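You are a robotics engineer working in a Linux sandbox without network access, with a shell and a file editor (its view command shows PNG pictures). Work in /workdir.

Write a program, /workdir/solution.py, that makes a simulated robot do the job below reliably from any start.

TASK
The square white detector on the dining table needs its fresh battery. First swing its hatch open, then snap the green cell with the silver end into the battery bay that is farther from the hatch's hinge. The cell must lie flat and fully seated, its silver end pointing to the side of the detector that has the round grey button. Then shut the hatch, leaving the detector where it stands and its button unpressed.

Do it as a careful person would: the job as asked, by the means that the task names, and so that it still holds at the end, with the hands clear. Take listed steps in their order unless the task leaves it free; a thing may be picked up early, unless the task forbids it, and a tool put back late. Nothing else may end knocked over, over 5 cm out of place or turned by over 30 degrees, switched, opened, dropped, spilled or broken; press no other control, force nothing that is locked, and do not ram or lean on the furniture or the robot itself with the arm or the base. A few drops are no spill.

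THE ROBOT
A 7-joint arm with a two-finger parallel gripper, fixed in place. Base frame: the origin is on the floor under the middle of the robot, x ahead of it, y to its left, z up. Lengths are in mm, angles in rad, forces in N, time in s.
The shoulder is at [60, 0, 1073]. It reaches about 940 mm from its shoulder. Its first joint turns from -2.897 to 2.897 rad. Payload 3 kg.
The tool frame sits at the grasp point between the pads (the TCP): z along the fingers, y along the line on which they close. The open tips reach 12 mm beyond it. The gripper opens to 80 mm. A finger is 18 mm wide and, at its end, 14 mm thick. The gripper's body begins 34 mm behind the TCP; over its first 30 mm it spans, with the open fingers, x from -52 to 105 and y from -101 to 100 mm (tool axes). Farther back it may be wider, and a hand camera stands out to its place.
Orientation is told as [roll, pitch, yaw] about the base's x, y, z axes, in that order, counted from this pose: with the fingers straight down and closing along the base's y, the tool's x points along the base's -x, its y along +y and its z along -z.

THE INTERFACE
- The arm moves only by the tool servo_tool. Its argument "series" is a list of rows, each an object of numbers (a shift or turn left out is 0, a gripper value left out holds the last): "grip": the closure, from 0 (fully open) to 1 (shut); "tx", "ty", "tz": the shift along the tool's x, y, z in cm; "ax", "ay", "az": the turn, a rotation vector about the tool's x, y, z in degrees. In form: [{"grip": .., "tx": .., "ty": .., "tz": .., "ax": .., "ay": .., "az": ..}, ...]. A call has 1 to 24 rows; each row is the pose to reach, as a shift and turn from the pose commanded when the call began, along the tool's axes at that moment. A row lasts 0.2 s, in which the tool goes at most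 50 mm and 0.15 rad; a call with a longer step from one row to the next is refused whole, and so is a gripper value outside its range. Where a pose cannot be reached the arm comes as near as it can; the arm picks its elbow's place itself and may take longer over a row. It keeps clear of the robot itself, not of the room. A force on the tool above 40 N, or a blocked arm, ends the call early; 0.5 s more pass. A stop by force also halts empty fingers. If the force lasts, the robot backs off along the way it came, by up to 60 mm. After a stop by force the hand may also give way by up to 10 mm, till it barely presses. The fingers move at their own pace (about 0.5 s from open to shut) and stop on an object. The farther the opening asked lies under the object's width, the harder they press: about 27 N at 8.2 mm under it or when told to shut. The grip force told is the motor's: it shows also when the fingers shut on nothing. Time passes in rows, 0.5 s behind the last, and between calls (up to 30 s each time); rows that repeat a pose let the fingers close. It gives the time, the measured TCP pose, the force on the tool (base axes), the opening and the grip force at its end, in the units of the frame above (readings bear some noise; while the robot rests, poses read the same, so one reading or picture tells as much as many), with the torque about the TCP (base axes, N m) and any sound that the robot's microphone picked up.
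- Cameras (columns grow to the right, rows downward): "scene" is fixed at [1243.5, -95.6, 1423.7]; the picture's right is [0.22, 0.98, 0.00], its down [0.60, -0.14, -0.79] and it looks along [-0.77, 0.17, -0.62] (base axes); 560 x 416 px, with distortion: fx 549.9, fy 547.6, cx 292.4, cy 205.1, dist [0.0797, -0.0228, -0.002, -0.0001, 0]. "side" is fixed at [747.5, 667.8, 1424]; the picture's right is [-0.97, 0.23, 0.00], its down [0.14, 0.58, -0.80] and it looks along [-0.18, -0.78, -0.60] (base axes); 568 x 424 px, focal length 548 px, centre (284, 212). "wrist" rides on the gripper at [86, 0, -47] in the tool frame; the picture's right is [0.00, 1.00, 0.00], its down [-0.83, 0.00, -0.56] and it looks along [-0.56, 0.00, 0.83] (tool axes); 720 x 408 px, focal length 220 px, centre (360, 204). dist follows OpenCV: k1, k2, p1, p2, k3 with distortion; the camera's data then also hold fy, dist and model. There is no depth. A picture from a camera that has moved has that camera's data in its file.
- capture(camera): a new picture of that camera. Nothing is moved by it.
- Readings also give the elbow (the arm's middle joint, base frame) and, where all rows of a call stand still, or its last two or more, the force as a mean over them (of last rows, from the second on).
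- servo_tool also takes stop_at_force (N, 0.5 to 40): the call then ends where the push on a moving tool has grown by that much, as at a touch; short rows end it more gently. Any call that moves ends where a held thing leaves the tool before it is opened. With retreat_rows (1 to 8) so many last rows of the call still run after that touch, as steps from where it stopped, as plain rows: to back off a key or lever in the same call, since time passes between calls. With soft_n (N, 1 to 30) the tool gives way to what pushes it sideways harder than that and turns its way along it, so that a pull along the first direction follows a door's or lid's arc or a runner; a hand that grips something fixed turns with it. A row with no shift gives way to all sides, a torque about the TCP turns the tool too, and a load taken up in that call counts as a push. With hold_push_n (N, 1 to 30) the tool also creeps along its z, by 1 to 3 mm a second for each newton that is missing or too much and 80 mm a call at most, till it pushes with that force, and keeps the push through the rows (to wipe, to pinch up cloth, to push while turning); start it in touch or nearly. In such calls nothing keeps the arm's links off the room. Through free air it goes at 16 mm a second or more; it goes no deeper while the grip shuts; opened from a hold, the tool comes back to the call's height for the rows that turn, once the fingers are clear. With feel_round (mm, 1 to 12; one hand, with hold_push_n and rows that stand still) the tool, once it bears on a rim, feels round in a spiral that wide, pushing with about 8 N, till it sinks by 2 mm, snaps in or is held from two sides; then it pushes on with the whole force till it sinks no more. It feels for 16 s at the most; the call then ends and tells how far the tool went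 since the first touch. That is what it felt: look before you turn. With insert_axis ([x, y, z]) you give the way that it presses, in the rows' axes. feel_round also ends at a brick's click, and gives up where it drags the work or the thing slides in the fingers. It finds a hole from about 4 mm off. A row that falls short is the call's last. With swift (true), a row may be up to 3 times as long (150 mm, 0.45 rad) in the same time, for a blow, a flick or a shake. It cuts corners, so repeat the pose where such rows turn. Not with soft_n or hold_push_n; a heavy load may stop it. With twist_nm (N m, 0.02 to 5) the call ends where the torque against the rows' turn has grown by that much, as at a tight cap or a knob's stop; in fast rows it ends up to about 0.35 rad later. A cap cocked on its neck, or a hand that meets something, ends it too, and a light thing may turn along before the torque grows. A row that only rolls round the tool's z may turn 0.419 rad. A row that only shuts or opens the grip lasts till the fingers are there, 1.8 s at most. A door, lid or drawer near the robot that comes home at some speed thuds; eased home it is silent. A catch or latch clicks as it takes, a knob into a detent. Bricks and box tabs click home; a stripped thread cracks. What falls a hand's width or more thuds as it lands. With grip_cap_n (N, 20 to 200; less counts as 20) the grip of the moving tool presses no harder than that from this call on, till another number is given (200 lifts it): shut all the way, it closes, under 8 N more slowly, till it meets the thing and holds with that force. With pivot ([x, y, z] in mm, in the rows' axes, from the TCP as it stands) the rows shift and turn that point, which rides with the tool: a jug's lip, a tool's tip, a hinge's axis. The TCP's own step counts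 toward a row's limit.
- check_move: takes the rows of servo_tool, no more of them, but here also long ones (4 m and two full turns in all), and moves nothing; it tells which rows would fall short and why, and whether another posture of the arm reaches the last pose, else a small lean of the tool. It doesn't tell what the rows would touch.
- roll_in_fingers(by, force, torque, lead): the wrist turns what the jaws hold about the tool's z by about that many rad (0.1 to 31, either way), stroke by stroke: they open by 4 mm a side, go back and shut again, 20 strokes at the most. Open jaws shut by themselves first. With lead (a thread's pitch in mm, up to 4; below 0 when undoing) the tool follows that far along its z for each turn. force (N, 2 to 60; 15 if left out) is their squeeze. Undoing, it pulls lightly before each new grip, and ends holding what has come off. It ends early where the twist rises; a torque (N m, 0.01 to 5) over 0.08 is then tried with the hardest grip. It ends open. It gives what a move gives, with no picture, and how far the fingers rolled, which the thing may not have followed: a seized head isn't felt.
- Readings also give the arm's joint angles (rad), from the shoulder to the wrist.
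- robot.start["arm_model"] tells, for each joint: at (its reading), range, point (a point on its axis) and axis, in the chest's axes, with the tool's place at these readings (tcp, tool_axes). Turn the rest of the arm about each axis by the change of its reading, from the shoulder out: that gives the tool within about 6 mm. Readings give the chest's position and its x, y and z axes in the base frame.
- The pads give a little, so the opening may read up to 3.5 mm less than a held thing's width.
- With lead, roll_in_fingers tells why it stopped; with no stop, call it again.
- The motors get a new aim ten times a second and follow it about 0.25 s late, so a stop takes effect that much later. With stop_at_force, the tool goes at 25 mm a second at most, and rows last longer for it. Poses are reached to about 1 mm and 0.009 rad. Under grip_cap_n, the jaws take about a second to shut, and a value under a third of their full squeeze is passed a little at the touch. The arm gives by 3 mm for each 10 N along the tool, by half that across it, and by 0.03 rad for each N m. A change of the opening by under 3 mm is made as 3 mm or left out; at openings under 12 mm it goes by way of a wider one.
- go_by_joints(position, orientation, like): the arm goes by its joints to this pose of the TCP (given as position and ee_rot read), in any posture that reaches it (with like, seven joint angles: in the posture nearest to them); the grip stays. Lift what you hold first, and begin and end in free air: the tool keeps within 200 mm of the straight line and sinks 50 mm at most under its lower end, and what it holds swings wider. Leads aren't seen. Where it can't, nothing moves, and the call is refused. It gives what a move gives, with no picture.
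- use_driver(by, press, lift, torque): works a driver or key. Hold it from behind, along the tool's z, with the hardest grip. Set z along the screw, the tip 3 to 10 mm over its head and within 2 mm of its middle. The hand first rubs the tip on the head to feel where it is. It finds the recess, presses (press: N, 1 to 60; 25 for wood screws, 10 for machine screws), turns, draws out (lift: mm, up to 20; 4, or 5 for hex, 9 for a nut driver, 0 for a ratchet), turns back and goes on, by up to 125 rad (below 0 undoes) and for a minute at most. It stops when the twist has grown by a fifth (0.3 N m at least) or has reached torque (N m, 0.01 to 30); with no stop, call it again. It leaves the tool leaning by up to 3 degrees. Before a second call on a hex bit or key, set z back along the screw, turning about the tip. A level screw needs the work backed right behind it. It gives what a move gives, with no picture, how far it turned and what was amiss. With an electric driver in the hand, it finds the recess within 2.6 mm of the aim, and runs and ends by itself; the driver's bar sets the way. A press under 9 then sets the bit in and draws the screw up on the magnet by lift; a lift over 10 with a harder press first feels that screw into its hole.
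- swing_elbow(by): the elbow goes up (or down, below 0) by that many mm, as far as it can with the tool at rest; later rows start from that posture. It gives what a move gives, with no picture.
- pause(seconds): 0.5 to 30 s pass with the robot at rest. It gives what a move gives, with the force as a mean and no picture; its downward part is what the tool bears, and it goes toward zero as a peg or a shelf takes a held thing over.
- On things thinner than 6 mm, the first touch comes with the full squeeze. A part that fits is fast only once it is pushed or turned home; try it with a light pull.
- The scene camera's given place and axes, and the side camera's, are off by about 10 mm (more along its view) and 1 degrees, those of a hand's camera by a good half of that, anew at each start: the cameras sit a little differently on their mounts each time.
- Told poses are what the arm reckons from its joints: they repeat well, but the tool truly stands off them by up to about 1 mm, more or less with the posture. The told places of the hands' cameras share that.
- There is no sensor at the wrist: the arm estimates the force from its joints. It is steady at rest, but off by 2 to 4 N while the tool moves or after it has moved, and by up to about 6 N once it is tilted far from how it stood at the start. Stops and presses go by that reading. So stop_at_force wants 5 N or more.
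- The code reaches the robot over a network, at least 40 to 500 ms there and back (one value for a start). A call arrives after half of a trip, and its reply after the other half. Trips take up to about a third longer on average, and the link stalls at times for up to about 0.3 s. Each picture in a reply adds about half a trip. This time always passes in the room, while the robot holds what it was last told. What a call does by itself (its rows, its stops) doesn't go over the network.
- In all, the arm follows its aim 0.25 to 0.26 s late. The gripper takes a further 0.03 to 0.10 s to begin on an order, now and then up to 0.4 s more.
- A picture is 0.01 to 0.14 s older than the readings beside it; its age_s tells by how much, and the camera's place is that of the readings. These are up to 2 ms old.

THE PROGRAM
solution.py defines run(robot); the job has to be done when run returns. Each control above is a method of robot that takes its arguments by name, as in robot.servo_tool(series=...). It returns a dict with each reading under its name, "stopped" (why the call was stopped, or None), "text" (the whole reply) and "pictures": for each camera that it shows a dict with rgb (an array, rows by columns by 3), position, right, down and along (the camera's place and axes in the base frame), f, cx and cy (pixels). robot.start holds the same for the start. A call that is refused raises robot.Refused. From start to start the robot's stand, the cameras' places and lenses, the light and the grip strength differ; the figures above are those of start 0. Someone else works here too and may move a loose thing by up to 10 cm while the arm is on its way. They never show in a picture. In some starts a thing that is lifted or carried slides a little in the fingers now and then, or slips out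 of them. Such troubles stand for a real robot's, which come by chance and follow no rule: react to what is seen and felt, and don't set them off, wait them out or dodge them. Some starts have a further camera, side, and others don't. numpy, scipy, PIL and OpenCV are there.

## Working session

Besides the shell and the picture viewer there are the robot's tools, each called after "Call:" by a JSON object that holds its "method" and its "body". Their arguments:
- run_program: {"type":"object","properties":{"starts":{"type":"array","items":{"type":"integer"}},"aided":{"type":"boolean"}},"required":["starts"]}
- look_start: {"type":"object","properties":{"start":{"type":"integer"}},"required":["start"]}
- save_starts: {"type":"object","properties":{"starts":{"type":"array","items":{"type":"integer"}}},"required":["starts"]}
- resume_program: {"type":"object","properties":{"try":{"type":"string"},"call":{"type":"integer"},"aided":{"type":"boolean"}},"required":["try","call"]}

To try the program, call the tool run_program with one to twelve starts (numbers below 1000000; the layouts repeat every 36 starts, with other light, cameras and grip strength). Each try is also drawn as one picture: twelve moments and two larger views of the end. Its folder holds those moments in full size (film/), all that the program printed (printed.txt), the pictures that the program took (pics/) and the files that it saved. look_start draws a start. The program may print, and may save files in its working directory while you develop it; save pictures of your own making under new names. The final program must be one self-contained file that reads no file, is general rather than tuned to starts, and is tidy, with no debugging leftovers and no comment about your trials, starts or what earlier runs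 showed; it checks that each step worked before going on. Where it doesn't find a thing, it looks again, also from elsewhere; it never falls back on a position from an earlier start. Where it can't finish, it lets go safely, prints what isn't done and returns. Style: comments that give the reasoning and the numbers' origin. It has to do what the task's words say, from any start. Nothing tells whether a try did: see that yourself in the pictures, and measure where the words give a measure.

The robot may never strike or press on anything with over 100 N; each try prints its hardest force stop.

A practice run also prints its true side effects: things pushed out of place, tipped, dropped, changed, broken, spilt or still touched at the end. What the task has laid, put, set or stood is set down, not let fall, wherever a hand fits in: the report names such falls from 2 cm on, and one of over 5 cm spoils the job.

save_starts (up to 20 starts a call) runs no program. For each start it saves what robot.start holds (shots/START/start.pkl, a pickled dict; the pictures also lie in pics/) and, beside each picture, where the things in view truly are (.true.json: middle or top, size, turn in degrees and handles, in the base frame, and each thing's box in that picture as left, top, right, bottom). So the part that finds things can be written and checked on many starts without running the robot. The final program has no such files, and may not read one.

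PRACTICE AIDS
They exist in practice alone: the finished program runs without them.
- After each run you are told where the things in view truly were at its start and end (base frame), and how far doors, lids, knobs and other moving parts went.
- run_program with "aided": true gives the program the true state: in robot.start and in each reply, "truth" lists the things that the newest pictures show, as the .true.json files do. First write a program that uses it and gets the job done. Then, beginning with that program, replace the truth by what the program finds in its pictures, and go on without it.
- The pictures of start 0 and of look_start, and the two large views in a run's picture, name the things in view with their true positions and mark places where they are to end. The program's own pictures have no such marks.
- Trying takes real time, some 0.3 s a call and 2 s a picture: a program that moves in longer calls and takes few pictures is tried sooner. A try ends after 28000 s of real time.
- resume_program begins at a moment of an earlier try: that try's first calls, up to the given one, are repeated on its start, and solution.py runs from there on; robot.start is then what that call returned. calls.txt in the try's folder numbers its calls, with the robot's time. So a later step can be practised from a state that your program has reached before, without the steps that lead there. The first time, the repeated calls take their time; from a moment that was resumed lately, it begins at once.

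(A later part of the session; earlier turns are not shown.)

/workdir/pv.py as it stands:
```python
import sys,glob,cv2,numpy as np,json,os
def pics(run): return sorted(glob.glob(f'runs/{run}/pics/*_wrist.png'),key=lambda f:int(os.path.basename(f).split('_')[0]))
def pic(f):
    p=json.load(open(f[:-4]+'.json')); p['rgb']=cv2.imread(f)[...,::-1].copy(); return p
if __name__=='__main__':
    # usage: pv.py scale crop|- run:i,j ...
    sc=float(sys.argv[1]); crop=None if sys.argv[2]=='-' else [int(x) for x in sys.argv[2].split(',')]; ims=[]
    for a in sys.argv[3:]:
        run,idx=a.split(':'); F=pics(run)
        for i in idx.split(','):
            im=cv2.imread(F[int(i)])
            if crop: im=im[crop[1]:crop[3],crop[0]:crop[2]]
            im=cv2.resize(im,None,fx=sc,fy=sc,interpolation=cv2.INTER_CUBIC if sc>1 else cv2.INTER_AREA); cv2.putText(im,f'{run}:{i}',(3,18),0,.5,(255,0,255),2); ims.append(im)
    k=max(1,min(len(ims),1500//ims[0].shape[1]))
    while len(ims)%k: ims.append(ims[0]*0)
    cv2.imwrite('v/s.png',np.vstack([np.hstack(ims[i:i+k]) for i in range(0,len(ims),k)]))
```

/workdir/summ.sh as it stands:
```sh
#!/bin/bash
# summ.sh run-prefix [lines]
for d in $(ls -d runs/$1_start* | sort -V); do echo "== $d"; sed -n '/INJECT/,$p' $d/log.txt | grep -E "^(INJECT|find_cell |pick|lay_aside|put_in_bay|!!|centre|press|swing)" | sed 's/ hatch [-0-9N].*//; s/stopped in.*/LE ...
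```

Call:
{"method": "run_program", "body": {"starts": [0,1,2,3,5,6,8,10,12,14], "aided": true}}

```text
start 0: the program ran to its end; ended at 211 s after 135 calls; force stops 0; side effects: none; picture: runs/013_start0/film.png
truly, at the start (base frame, mm): detector hatch middle [670.0, 222.0, 814.0], turned to -0.0 degrees (shut 0.0, open 110.0); rechargeable cell middle [830.0, 150.0, 777.0], turned 90.0 degrees; detector front bay top [670.0, 198.0, 795.0], turned 0.0 degrees
truly, at the end (base frame, mm): detector hatch middle [674.0, 222.0, 814.0], turned to -0.0 degrees (shut 0.0, open 110.0); rechargeable cell middle [674.0, 199.0, 802.0], turned -1.0 degrees; detector front bay top [674.0, 198.0, 795.0], turned 0.0 degrees; detector test button middle [694.0, 162.0, 827.0], slid to -0.0 (shut 0.0, open 4.0); carbon monoxide detector middle [674.0, 207.0, 795.0], turned 0.0 degrees
truly, parts that move: detector hatch turns from 0 (shut) to 110 (open) degrees: -0 at the start, -0 to 110 on the way, -0 at the end; detector test button slides from 0 (shut) to 4 (open) mm: -0 at the start, -0 to -0 on the way, -0 at the end
INJECT perch [ 8.7 -9.5 44. ]
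Trouble: injected.
Trouble: the cell did not lie flat.
Done: the cell is seated in the front bay and the hatch is shut.

start 1: the program ran to its end; ended at 163 s after 166 calls; force stops 0; side effects: none; picture: runs/013_start1/film.png
truly, at the start (base frame, mm): detector hatch middle [570.0, 222.0, 814.0], turned to -0.0 degrees (shut 0.0, open 110.0); rechargeable cell middle [730.0, 150.0, 777.0], turned 90.0 degrees; detector front bay top [570.0, 198.0, 795.0], turned 0.0 degrees; detector test button middle [590.0, 162.0, 827.0], slid to -0.0 (shut 0.0, open 4.0); carbon monoxide detector middle [570.0, 207.0, 795.0], turned 0.0 degrees
truly, at the end (base frame, mm): detector hatch middle [572.0, 301.0, 836.0], turned to 110.0 degrees (shut 0.0, open 110.0); rechargeable cell middle [576.0, 191.0, 807.0], turned -18.0 degrees; detector front bay top [571.0, 196.0, 795.0], turned 0.0 degrees; detector test button middle [591.0, 160.0, 827.0], slid to -0.0 (shut 0.0, open 4.0); carbon monoxide detector middle [571.0, 206.0, 795.0], turned 0.0 degrees; guide booklet middle [1009.0, 407.0, 830.0], turned 136.0 degrees; guide booklet middle [1031.0, 406.0, 834.0], turned 120.0 degrees; woven place mat middle [1015.0, 316.0, 771.0], its own corners [[1271.0, 242.0, 772.0], [1004.0, 569.0, 772.0], [768.0, 390.0, 772.0], [1035.0, 63.0, 772.0]], 100% lying open
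truly, parts that move: detector hatch turns from 0 (shut) to 110 (open) degrees: -0 at the start, -0 to 110 on the way, 110 at the end; detector test button slides from 0 (shut) to 4 (open) mm: -0 at the start, -0 to -0 on the way, -0 at the end
INJECT perch [ 8.2 -9.5 44. ]
Trouble: injected.
Trouble: there is no way to take the cell where it lies.
Trouble: there is no way to take the cell where it lies.
Trouble: there is no way to take the cell where it lies.
Trouble: there is no way to take the cell where it lies.
Trouble: there is no way to take the cell where it lies.
Trouble: there is no way to take the cell where it lies.
Trouble: there is no way to take the cell where it lies.
Not done: seating the cell, shutting the hatch.

start 2: the program ran to its end; ended at 282 s after 195 calls; force stops 0; side effects: none; picture: runs/013_start2/film.png
truly, at the start (base frame, mm): detector hatch middle [620.0, 172.0, 814.0], turned to -0.0 degrees (shut 0.0, open 110.0); rechargeable cell middle [780.0, 100.0, 777.0], turned 90.0 degrees; detector front bay top [620.0, 148.0, 795.0], turned 0.0 degrees; detector test button middle [640.0, 112.0, 827.0], slid to -0.0 (shut 0.0, open 4.0); carbon monoxide detector middle [620.0, 157.0, 795.0], turned 0.0 degrees
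truly, at the end (base frame, mm): detector hatch middle [620.0, 170.0, 814.0], turned to -0.0 degrees (shut 0.0, open 110.0); rechargeable cell middle [620.0, 144.0, 802.0], turned 0.0 degrees; detector front bay top [620.0, 146.0, 795.0], turned 0.0 degrees; detector test button middle [640.0, 110.0, 827.0], slid to -0.0 (shut 0.0, open 4.0); carbon monoxide detector middle [620.0, 155.0, 795.0], turned 0.0 degrees
truly, parts that move: detector hatch turns from 0 (shut) to 110 (open) degrees: -0 at the start, -0 to 110 on the way, -0 at the end; detector test button slides from 0 (shut) to 4 (open) mm: -0 at the start, -0 to -0 on the way, -0 at the end
INJECT edge [73.2 13.  39. ]
Trouble: injected.
Done: the cell is seated in the front bay and the hatch is shut.

start 3: the program ran to its end; ended at 355 s after 227 calls; force stops 0; side effects: none; picture: runs/013_start3/film.png
truly, at the start (base frame, mm): detector hatch middle [620.0, 223.0, 814.0], turned to -0.0 degrees (shut 0.0, open 110.0); rechargeable cell middle [780.0, 150.0, 777.0], turned 90.0 degrees; detector front bay top [620.0, 198.0, 795.0], turned 0.0 degrees; detector test button middle [640.0, 162.0, 827.0], slid to -0.0 (shut 0.0, open 4.0); carbon monoxide detector middle [620.0, 208.0, 795.0], turned 0.0 degrees
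truly, at the end (base frame, mm): detector hatch middle [617.0, 220.0, 814.0], turned to -0.0 degrees (shut 0.0, open 110.0); rechargeable cell middle [619.0, 197.0, 802.0], turned 3.0 degrees; detector front bay top [618.0, 196.0, 795.0], turned 3.0 degrees; detector test button middle [640.0, 161.0, 827.0], slid to -0.0 (shut 0.0, open 4.0); carbon monoxide detector middle [618.0, 206.0, 795.0], turned 3.0 degrees
truly, parts that move: detector hatch turns from 0 (shut) to 110 (open) degrees: -0 at the start, -0 to 110 on the way, -0 at the end; detector test button slides from 0 (shut) to 4 (open) mm: -0 at the start, -0 to -0 on the way, -0 at the end
INJECT edge [64.6 13.  39. ]
Trouble: injected.
Trouble: there is no way to take the cell where it lies.
Done: the cell is seated in the front bay and the hatch is shut.

start 5: the program ran to its end; ended at 242 s after 181 calls; force stops 0; side effects: none; picture: runs/013_start5/film.png
truly, at the start (base frame, mm): detector hatch middle [570.0, 222.0, 814.0], turned to -0.0 degrees (shut 0.0, open 110.0); rechargeable cell middle [730.0, 150.0, 777.0], turned 90.0 degrees; detector front bay top [570.0, 198.0, 795.0], turned 0.0 degrees; detector test button middle [590.0, 162.0, 827.0], slid to -0.0 (shut 0.0, open 4.0); carbon monoxide detector middle [570.0, 207.0, 795.0], turned 0.0 degrees
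truly, at the end (base frame, mm): detector hatch middle [572.0, 222.0, 814.0], turned to -0.0 degrees (shut 0.0, open 110.0); rechargeable cell middle [572.0, 196.0, 802.0], turned -1.0 degrees; detector front bay top [572.0, 197.0, 795.0], turned -1.0 degrees; detector test button middle [592.0, 161.0, 827.0], slid to -0.0 (shut 0.0, open 4.0); carbon monoxide detector middle [572.0, 207.0, 795.0], turned -1.0 degrees
truly, parts that move: detector hatch turns from 0 (shut) to 110 (open) degrees: -0 at the start, -0 to 110 on the way, -0 at the end; detector test button slides from 0 (shut) to 4 (open) mm: -0 at the start, -0 to -0 on the way, -0 at the end
INJECT edge [60. 13. 39.]
Trouble: injected.
Done: the cell is seated in the front bay and the hatch is shut.

start 6: the program ran to its end; ended at 213 s after 163 calls; force stops 0; side effects: none; picture: runs/013_start6/film.png
truly, at the start (base frame, mm): detector hatch middle [620.0, 172.0, 814.0], turned to -0.0 degrees (shut 0.0, open 110.0); rechargeable cell middle [780.0, 100.0, 777.0], turned 90.0 degrees; detector front bay top [620.0, 148.0, 795.0], turned 0.0 degrees; gas cylinder middle [560.0, 680.0, 907.0], turned 0.0 degrees
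truly, at the end (base frame, mm): detector hatch middle [624.0, 169.0, 814.0], turned to -0.0 degrees (shut 0.0, open 110.0); rechargeable cell middle [625.0, 144.0, 802.0], turned -1.0 degrees; detector front bay top [624.0, 145.0, 795.0], turned -1.0 degrees; detector test button middle [644.0, 109.0, 827.0], slid to -0.0 (shut 0.0, open 4.0); carbon monoxide detector middle [624.0, 154.0, 795.0], turned -1.0 degrees
truly, parts that move: detector hatch turns from 0 (shut) to 110 (open) degrees: -0 at the start, -0 to 110 on the way, -0 at the end; detector test button slides from 0 (shut) to 4 (open) mm: -0 at the start, -0 to -0 on the way, -0 at the end
Trouble: a move was stopped: stopped in row 3: the held thing left the tool; the commanded pose is now the measured one.
Done: the cell is seated in the front bay and the hatch is shut.

start 8: the program ran to its end; ended at 206 s after 140 calls; force stops 0; side effects: none; picture: runs/013_start8/film.png
truly, at the start (base frame, mm): detector hatch middle [670.0, 223.0, 814.0], turned to -0.0 degrees (shut 0.0, open 110.0); rechargeable cell middle [830.0, 150.0, 777.0], turned 90.0 degrees; detector front bay top [670.0, 198.0, 795.0], turned 0.0 degrees
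truly, at the end (base frame, mm): detector hatch middle [669.0, 222.0, 814.0], turned to -0.0 degrees (shut 0.0, open 110.0); rechargeable cell middle [669.0, 199.0, 802.0], turned 1.0 degrees; detector front bay top [670.0, 198.0, 795.0], turned 1.0 degrees; detector test button middle [690.0, 162.0, 827.0], slid to -0.0 (shut 0.0, open 4.0); carbon monoxide detector middle [670.0, 208.0, 795.0], turned 1.0 degrees
truly, parts that move: detector hatch turns from 0 (shut) to 110 (open) degrees: -0 at the start, -0 to 110 on the way, -0 at the end; detector test button slides from 0 (shut) to 4 (open) mm: -0 at the start, -0 to -0 on the way, -0 at the end
INJECT perch [-9.6 -9.5 44. ]
Trouble: injected.
Trouble: the cell did not lie flat.
Done: the cell is seated in the front bay and the hatch is shut.

start 10: the program ran to its end; ended at 327 s after 234 calls; force stops 0; side effects: none; picture: runs/013_start10/film.png
truly, at the start (base frame, mm): detector hatch middle [620.0, 173.0, 814.0], turned to -0.0 degrees (shut 0.0, open 110.0); rechargeable cell middle [780.0, 100.0, 777.0], turned 90.0 degrees; detector front bay top [620.0, 148.0, 795.0], turned 0.0 degrees; detector test button middle [640.0, 112.0, 827.0], slid to -0.0 (shut 0.0, open 4.0); carbon monoxide detector middle [620.0, 158.0, 795.0], turned 0.0 degrees
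truly, at the end (base frame, mm): detector hatch middle [622.0, 172.0, 814.0], turned to -0.0 degrees (shut 0.0, open 110.0); rechargeable cell middle [621.0, 147.0, 802.0], turned -2.0 degrees; detector front bay top [621.0, 148.0, 795.0], turned -2.0 degrees; detector test button middle [640.0, 111.0, 827.0], slid to -0.0 (shut 0.0, open 4.0); carbon monoxide detector middle [622.0, 157.0, 795.0], turned -2.0 degrees
truly, parts that move: detector hatch turns from 0 (shut) to 110 (open) degrees: -0 at the start, -0 to 110 on the way, -0 at the end; detector test button slides from 0 (shut) to 4 (open) mm: -0 at the start, -0 to -0 on the way, -0 at the end
Trouble: a move was stopped: stopped in row 13: the held thing left the tool; the commanded pose is now the measured one.
Trouble: a move was stopped: stopped in row 14: the held thing left the tool; the commanded pose is now the measured one.
Done: the cell is seated in the front bay and the hatch is shut.

start 12: the program ran to its end; ended at 311 s after 275 calls; force stops 0; side effects: none; picture: runs/013_start12/film.png
truly, at the start (base frame, mm): detector hatch middle [670.0, 223.0, 814.0], turned to -0.0 degrees (shut 0.0, open 110.0); rechargeable cell middle [830.0, 150.0, 777.0], turned 90.0 degrees; detector front bay top [670.0, 198.0, 795.0], turned 0.0 degrees
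truly, at the end (base frame, mm): detector hatch middle [670.0, 299.0, 836.0], turned to 110.0 degrees (shut 0.0, open 110.0); rechargeable cell middle [745.0, 213.0, 790.0], turned -1.0 degrees; detector front bay top [669.0, 195.0, 795.0], turned 0.0 degrees; detector test button middle [689.0, 159.0, 827.0], slid to -0.0 (shut 0.0, open 4.0); carbon monoxide detector middle [669.0, 204.0, 795.0], turned 0.0 degrees; woven place mat middle [1115.0, 317.0, 771.0], its own corners [[1371.0, 242.0, 772.0], [1104.0, 570.0, 772.0], [868.0, 390.0, 772.0], [1135.0, 63.0, 772.0]], 100% lying open; guide booklet middle [1109.0, 407.0, 830.0], turned 136.0 degrees; guide booklet middle [1131.0, 407.0, 834.0], turned 120.0 degrees; serving tray middle [1165.0, 342.0, 800.0], turned 134.0 degrees
truly, parts that move: detector hatch turns from 0 (shut) to 110 (open) degrees: -0 at the start, -0 to 110 on the way, 110 at the end; detector test button slides from 0 (shut) to 4 (open) mm: -0 at the start, -0 to -0 on the way, -0 at the end
INJECT edge [72.2 13.  39. ]
Trouble: injected.
Trouble: there is no way to take the cell where it lies.
Trouble: there is no way to take the cell where it lies.
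Trouble: there is no way to take the cell where it lies.
Trouble: there is no way to take the cell where it lies.
Trouble: there is no way to take the cell where it lies.
Trouble: there is no way to take the cell where it lies.
Trouble: there is no way to take the cell where it lies.
Not done: seating the cell, shutting the hatch.

start 14: the program ran to its end; ended at 257 s after 222 calls; force stops 0; side effects: none; picture: runs/013_start14/film.png
truly, at the start (base frame, mm): detector hatch middle [620.0, 172.0, 814.0], turned to -0.0 degrees (shut 0.0, open 110.0); rechargeable cell middle [780.0, 100.0, 777.0], turned 90.0 degrees; detector front bay top [620.0, 148.0, 795.0], turned 0.0 degrees
truly, at the end (base frame, mm): detector hatch middle [624.0, 171.0, 814.0], turned to -0.0 degrees (shut 0.0, open 110.0); rechargeable cell middle [623.0, 146.0, 802.0], turned -2.0 degrees; detector front bay top [624.0, 147.0, 795.0], turned -1.0 degrees; detector test button middle [644.0, 111.0, 827.0], slid to -0.0 (shut 0.0, open 4.0); carbon monoxide detector middle [624.0, 157.0, 795.0], turned -1.0 degrees
truly, parts that move: detector hatch turns from 0 (shut) to 110 (open) degrees: -0 at the start, -0 to 110 on the way, -0 at the end; detector test button slides from 0 (shut) to 4 (open) mm: -0 at the start, -0 to -0 on the way, -0 at the end
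INJECT edge [74.4 13.  39. ]
Trouble: injected.
Trouble: the fingers met something on the way to the cell.
Done: the cell is seated in the front bay and the hatch is shut.
```

```bash
cd /workdir && ./summ.sh 013 6; for r in 6 10; do grep -E "^(find_cell |pick|lay_aside|put_in_bay|!!)|left the tool" runs/013_start$r/log.txt | sed 's/ hatch [-0-9N].*//; s/stopped in.*/LEFT/' | cut -c1-140; done; python3 pv.py 1.5 200,0,520,260 013_start1:17,18,19 013_start12:19,20,21
```

```text
== runs/013_start0
INJECT perch [ 8.7 -9.5 44. ]
press 44.32 | cell ([673.0, 197.0, 807.0], -3.0, 13)
centre_cell None | cell ([673.0, 197.0, 807.0], -3.0, 13)
press 37.52 | cell ([674.0, 200.0, 802.0], -1.0, 0)
swing_hatch None | cell ([674.0, 200.0, 802.0], -1.0, 0)
press 65.12 | cell ([673.0, 199.0, 802.0], -1.0, 0)
== runs/013_start1
INJECT perch [ 8.2 -9.5 44. ]
find_cell Cell([570.8 192.  802. ], -22.0) | cell ([576.0, 191.0, 807.0], -18.0, 66)
!! pick Trouble('there is no way to take the cell where it lies')
find_cell Cell([571.1 191.9 802. ], -20.8) | cell ([576.0, 191.0, 807.0], -18.0, 66)
!! pick Trouble('there is no way to take the cell where it lies')
find_cell Cell([571. 192. 802.], -20.5) | cell ([576.0, 191.0, 807.0], -18.0, 66)
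== runs/013_start2
INJECT edge [73.2 13.  39. ]
find_cell Cell([702.2 165.3 784.2], -3.2) | cell ([703.0, 166.0, 777.0], -4.0, 0)
pick Grasp([704.8 165.2 786.6], 357, 15, 13.0, False) | cell ([703.0, 166.0, 777.0], -4.0, 0)
lay_aside Cell([789.6 162.7 777.2], -90.9) | cell ([703.0, 166.0, 777.0], -4.0, 0)
pick Grasp([790.6 161.2 786.7], -3, 0, 50.0, True) | cell ([790.0, 161.0, 777.0], -91.0, 0)
put_in_bay None | cell ([620.0, 145.0, 817.0], 1.0, 1)
== runs/013_start3
INJECT edge [64.6 13.  39. ]
find_cell Cell([690.8 214.4 794. ], 9.3) | cell ([688.0, 216.0, 791.0], 2.0, 40)
!! pick Trouble('there is no way to take the cell where it lies')
find_cell Cell([689.8 214.8 795.3], -0.9) | cell ([688.0, 216.0, 791.0], 2.0, 40)
pick Grasp([699.3 217.8 785.7], 3, 30, 13.0, False) | cell ([688.0, 216.0, 791.0], 2.0, 40)
lay_aside Cell([753.6 145.  775.4], 89.7) | cell ([688.0, 216.0, 791.0], 2.0, 40)
== runs/013_start5
INJECT edge [60. 13. 39.]
find_cell Cell([658.8 223.2 776.2], 13.2) | cell ([658.0, 223.0, 777.0], 13.0, 0)
pick Grasp([667.3 225.1 786.6], 373, 40, 13.0, False) | cell ([658.0, 223.0, 777.0], 13.0, 0)
lay_aside Cell([741.8 213.2 776.2], -91.4) | cell ([658.0, 223.0, 777.0], 13.0, 0)
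pick Grasp([743.3 214.  785.7], -1, 0, 50.0, True) | cell ([742.0, 214.0, 777.0], -91.0, 0)
put_in_bay None | cell ([571.0, 196.0, 817.0], 0.0, 0)
== runs/013_start6
== runs/013_start8
INJECT perch [-9.6 -9.5 44. ]
press 46.99 | cell ([664.0, 199.0, 808.0], 2.0, 46)
centre_cell None | cell ([664.0, 199.0, 808.0], 2.0, 46)
press 37.79 | cell ([668.0, 199.0, 802.0], 0.0, 45)
swing_hatch None | cell ([669.0, 199.0, 802.0], 0.0, 45)
press 65.39 | cell ([668.0, 198.0, 802.0], 1.0, 45)
== runs/013_start10
== runs/013_start12
INJECT edge [72.2 13.  39. ]
find_cell Cell([745.4 212.8 792.7], -2.5) | cell ([745.0, 213.0, 790.0], -1.0, 34)
!! pick Trouble('there is no way to take the cell where it lies')
find_cell Cell([745.3 212.7 793. ], -2.5) | cell ([745.0, 213.0, 790.0], -1.0, 34)
!! pick Trouble('there is no way to take the cell where it lies')
find_cell Cell([745.4 212.7 793.8], -2.9) | cell ([745.0, 213.0, 790.0], -1.0, 34)
== runs/013_start14
INJECT edge [74.4 13.  39. ]
find_cell Cell([697.8 167.5 794.3], -13.4) | cell ([696.0, 169.0, 789.0], -12.0, 33)
pick Grasp([708.  166.8 787.4], 351, 30, 13.0, False) | cell ([696.0, 169.0, 789.0], -12.0, 33)
lay_aside Cell([790.6  92.5 777.1], -91.0) | cell ([696.0, 169.0, 789.0], -12.0, 33)
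!! pick Trouble('the fingers met something on the way to the cell')
find_cell Cell([791.4 106.3 777.1], 90.4) | cell ([791.0, 107.0, 777.0], 89.0, 0)
find_cell Cell([780.6 100.  776.8], 90.6) | cell ([780.0, 100.0, 777.0], 90.0, 0)
pick Grasp([775.7  15.8 786.3], 180, 0, 50.0, True) | cell ([776.0, 15.0, 777.0], 90.0, 0)
       69 93.6 3 [776.0, 15.8, 821.1] [-0.002, 0.003, 3.14] F [-1.2, 0.3, -2.2] op 0.0  LEFT
find_cell Cell([776.8  12.  776.8], 84.9) | cell ([776.0, 15.0, 777.0], 86.0, 0)
pick Grasp([775.9  15.5 786.3], 175, 0, 50.0, True) | cell ([776.0, 15.0, 777.0], 86.0, 0)
put_in_bay None | cell ([621.0, 146.0, 817.0], -1.0, 0)
find_cell Cell([778.5  99.1 778.1], 89.9) | cell ([780.0, 100.0, 777.0], 90.0, 0)
pick Grasp([779.8 100.8 787.6], 179, 0, 50.0, True) | cell ([780.0, 100.0, 777.0], 90.0, 0)
       66 102.4 15 [741.7, 155.6, 822.4] [-0.002, 0.002, 1.668] F [-0.9, -0.5, -0.7] op 0.0  LEFT
find_cell Cell([746.7 155.1 778.1], 12.0) | cell ([746.0, 155.0, 777.0], 13.0, 45)
pick Grasp([749.2 155.6 787.5], 372, 15, 13.0, False) | cell ([746.0, 155.0, 777.0], 13.0, 45)
lay_aside Cell([791.9 155.2 778.1], 86.7) | cell ([746.0, 155.0, 777.0], 13.0, 45)
pick Grasp([791.9 155.2 787.6], 177, 0, 50.0, True) | cell ([792.0, 155.0, 777.0], 87.0, 45)
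       109 171.3 14 [738.2, 160.6, 822.9] [-0.005, 0.002, 1.508] F [-0.2, -0.1, -0.5] op 0.0  LEFT
!! put_in_bay Trouble('a move was stopped: LEFT
find_cell Cell([744.9 164.3 778.1], 5.6) | cell ([744.0, 164.0, 777.0], 6.0, 90)
pick Grasp([747.4 164.5 787.5], 366, 15, 13.0, False) | cell ([744.0, 164.0, 777.0], 6.0, 90)
lay_aside Cell([792.1 155.3 778.1], 86.6) | cell ([744.0, 164.0, 777.0], 6.0, 90)
pick Grasp([792.1 155.3 787.6], 177, 0, 50.0, True) | cell ([793.0, 155.0, 777.0], 87.0, 90)
put_in_bay None | cell ([621.0, 145.0, 817.0], -3.0, 90)
```

View /workdir/v/s.png

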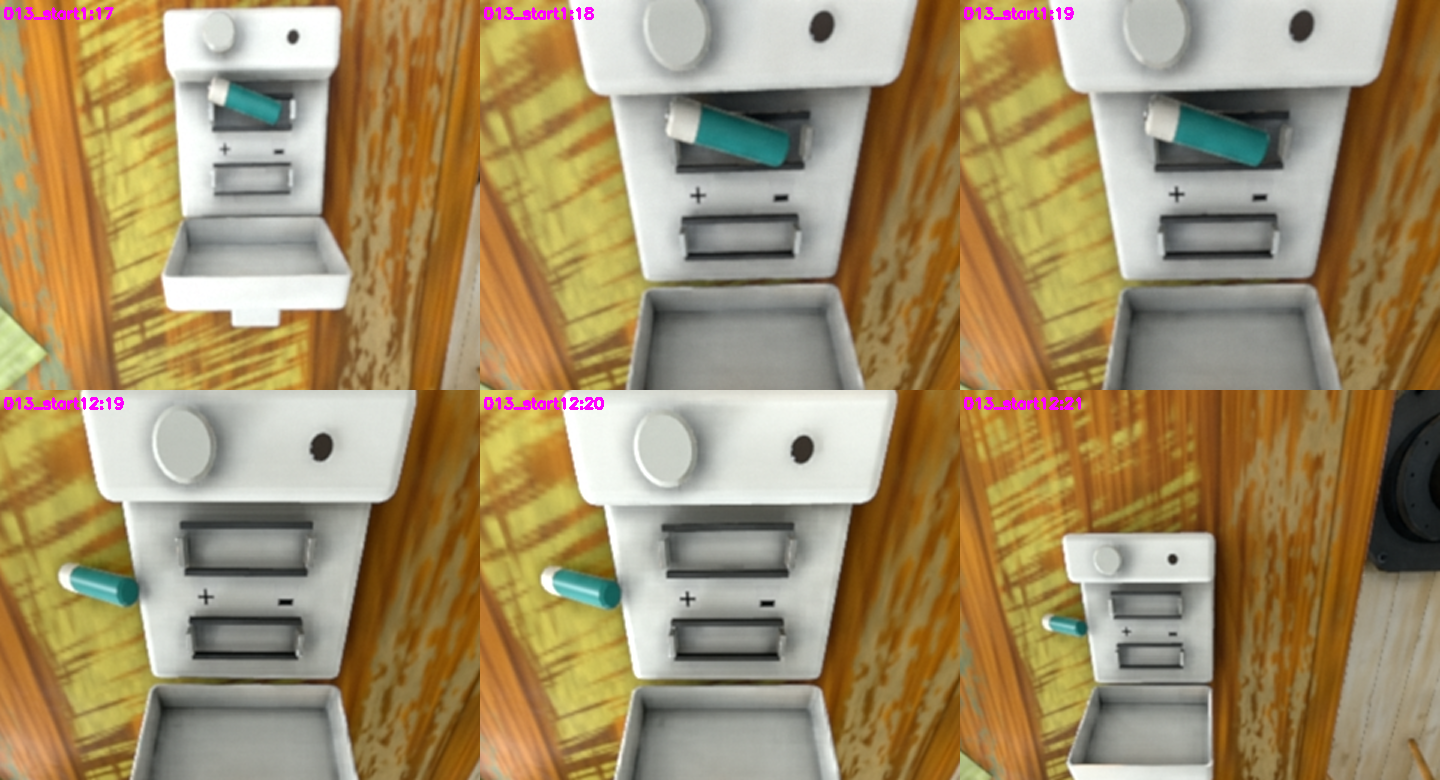

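```bash
cd /workdir && ls && wc -l src/*.py && cat build.sh && cat src/a_head.py
```

```text
__pycache__
build.sh
core.py
ed.py
geo.py
geo2.py
lib.py
mont.py
pics
pv.py
runs
sh.py
shots
solution.py
src
src_v1
src_v2
start0
summ.py
summ.sh
t1.py
t2.py
t3.py
t4.py
t5.py
v
vis.py
  102 src/a_head.py
  257 src/b_vision.py
  133 src/c_arm.py
  457 src/d_job.py
   20 src/y_drop.py
   48 src/z_debug.py
 1017 total
#!/bin/bash
cd /workdir; cat src/a_head.py src/b_vision.py src/c_arm.py src/d_job.py > core.py
if [ "$1" = debug ]; then cat core.py src/z_debug.py $2 > solution.py; else cp core.py solution.py; fi
python3 -m py_compile solution.py
"""Open the detector's hatch, seat the green cell in the front bay, shut the hatch.

The fixed cameras only say roughly where to look. The hand camera does the measuring, after its
mounting error and the table's height have been solved from the wood grain seen from several sides.
The hatch is swung by its fin. The cell is held by its ends, because the wall in front of the bay
and the open hatch behind it leave no room for a hand that closes across the bay.

Lengths are in mm, angles in degrees, forces in N.
"""
import itertools
import math
from collections import namedtuple

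import cv2
import numpy as np
from scipy.ndimage import map_coordinates
from scipy.optimize import least_squares, minimize
from scipy.spatial.transform import Rotation

# The detector's shape, triangulated from close pictures. Its frame has the origin on the table
# under its middle, u along the hinge towards the button's side, v towards the hinge, w up.
# Boxes are given as (lowest corner, highest corner), the hatch's in the shut position.
FLOOR, TOP, FIN_TOP = 25.0, 50.0, 65.0
BASE = ((-55, -62.5, 0), (55, 62.5, FLOOR))
STRIP = ((-55, -62.5, FLOOR), (55, -29, TOP))       # the fixed front part, with lamp and button
BUTTON = ((9, -56.5, TOP), (31, -34.5, 60))
HATCH = ((-55, -27, FLOOR + 1), (55, 62.5, TOP))
FIN = ((-15, -23.5, TOP), (15, -17.5, FIN_TOP))
FIN_V, FIN_WIDTH = -20.5, 30.0
HINGE = np.array([0, 62.5, 27.0])
HATCH_STOP = 110.0                                  # the hinge has friction and holds at any angle
LAMP, LAMP_RADIUS = np.array([-25, -45.5, TOP + 0.5]), 4.2
SEAM_V = -28.0
FRONT_BAY_V, REAR_BAY_V = -9.5, 35.5                # the front bay is the one far from the hinge
LANE_V = (FRONT_BAY_V + REAR_BAY_V) / 2             # between the bays the floor is flat
RAIL_V, RAIL_TOP = 10.0, FLOOR + 4.5                # two dark rails flank each bay
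CONTACT_TOP = FLOOR + 11.0                          # a metal contact stands at each end of a bay

CELL_LENGTH, CELL_RADIUS, GREEN_LENGTH = 50.0, 6.5, 38.0
GREEN_OFFSET = (CELL_LENGTH - GREEN_LENGTH) / 2     # from the green part's middle to the cell's

TIP = 12.5                  # the fingertips reach this far beyond the TCP
PAD_HALF_WIDTH = 9.0
CAMERA = np.array([86.0, 0.0, -47.0])               # the hand camera's place in the tool frame
SHOULDER = np.array([60.0, 0.0])
USUAL_TABLE = 750.0         # a dining table's usual height; only aims the first, distant looks
GRIP_FORCE = 40             # firm, and harmless to a steel cell and a solid plastic fin
TOUCH_FORCE = 6             # just above the 2 to 4 N by which the force estimate is off
SNAP_FORCE = 26             # push fits take up to about 25 N


class Trouble(Exception):
    """A step did not work out."""


def turn(axis, degrees):
    return Rotation.from_rotvec(np.radians(degrees) * np.asarray(axis, float)).as_matrix()


def heading(degrees):
    return np.array([math.cos(math.radians(degrees)), math.sin(math.radians(degrees)), 0.0])


def bearing(vector):
    return math.degrees(math.atan2(vector[1], vector[0]))


def wrap(degrees):
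    return (degrees + 180) % 360 - 180


def up(mm):
    return np.array([0.0, 0.0, mm])


def grid(*axes):
    return np.stack(np.meshgrid(*axes, indexing="ij"), -1).reshape(-1, len(axes)).astype(float)


def swung(points, angle):
    """Where points of the shut hatch are once it is open by this angle (detector frame)."""
    return (np.asarray(points, float) - HINGE) @ turn([-1, 0, 0], angle).T + HINGE


class Detector:
    """The detector's place. side is +1 if the button is to the right seen from the front, else -1."""

    def __init__(self, x, y, table, yaw, side):
        self.origin, self.yaw, self.side = np.array([x, y, table]), yaw, side
        self.axes = np.column_stack([side * heading(yaw), heading(yaw + 90), up(1)])

    def world(self, points):
        return np.asarray(points, float) @ self.axes.T + self.origin

    def local(self, points):
        return (np.asarray(points, float) - self.origin) @ self.axes


# angle is the bearing in which the silver end points.
Cell = namedtuple("Cell", "centre angle")
```

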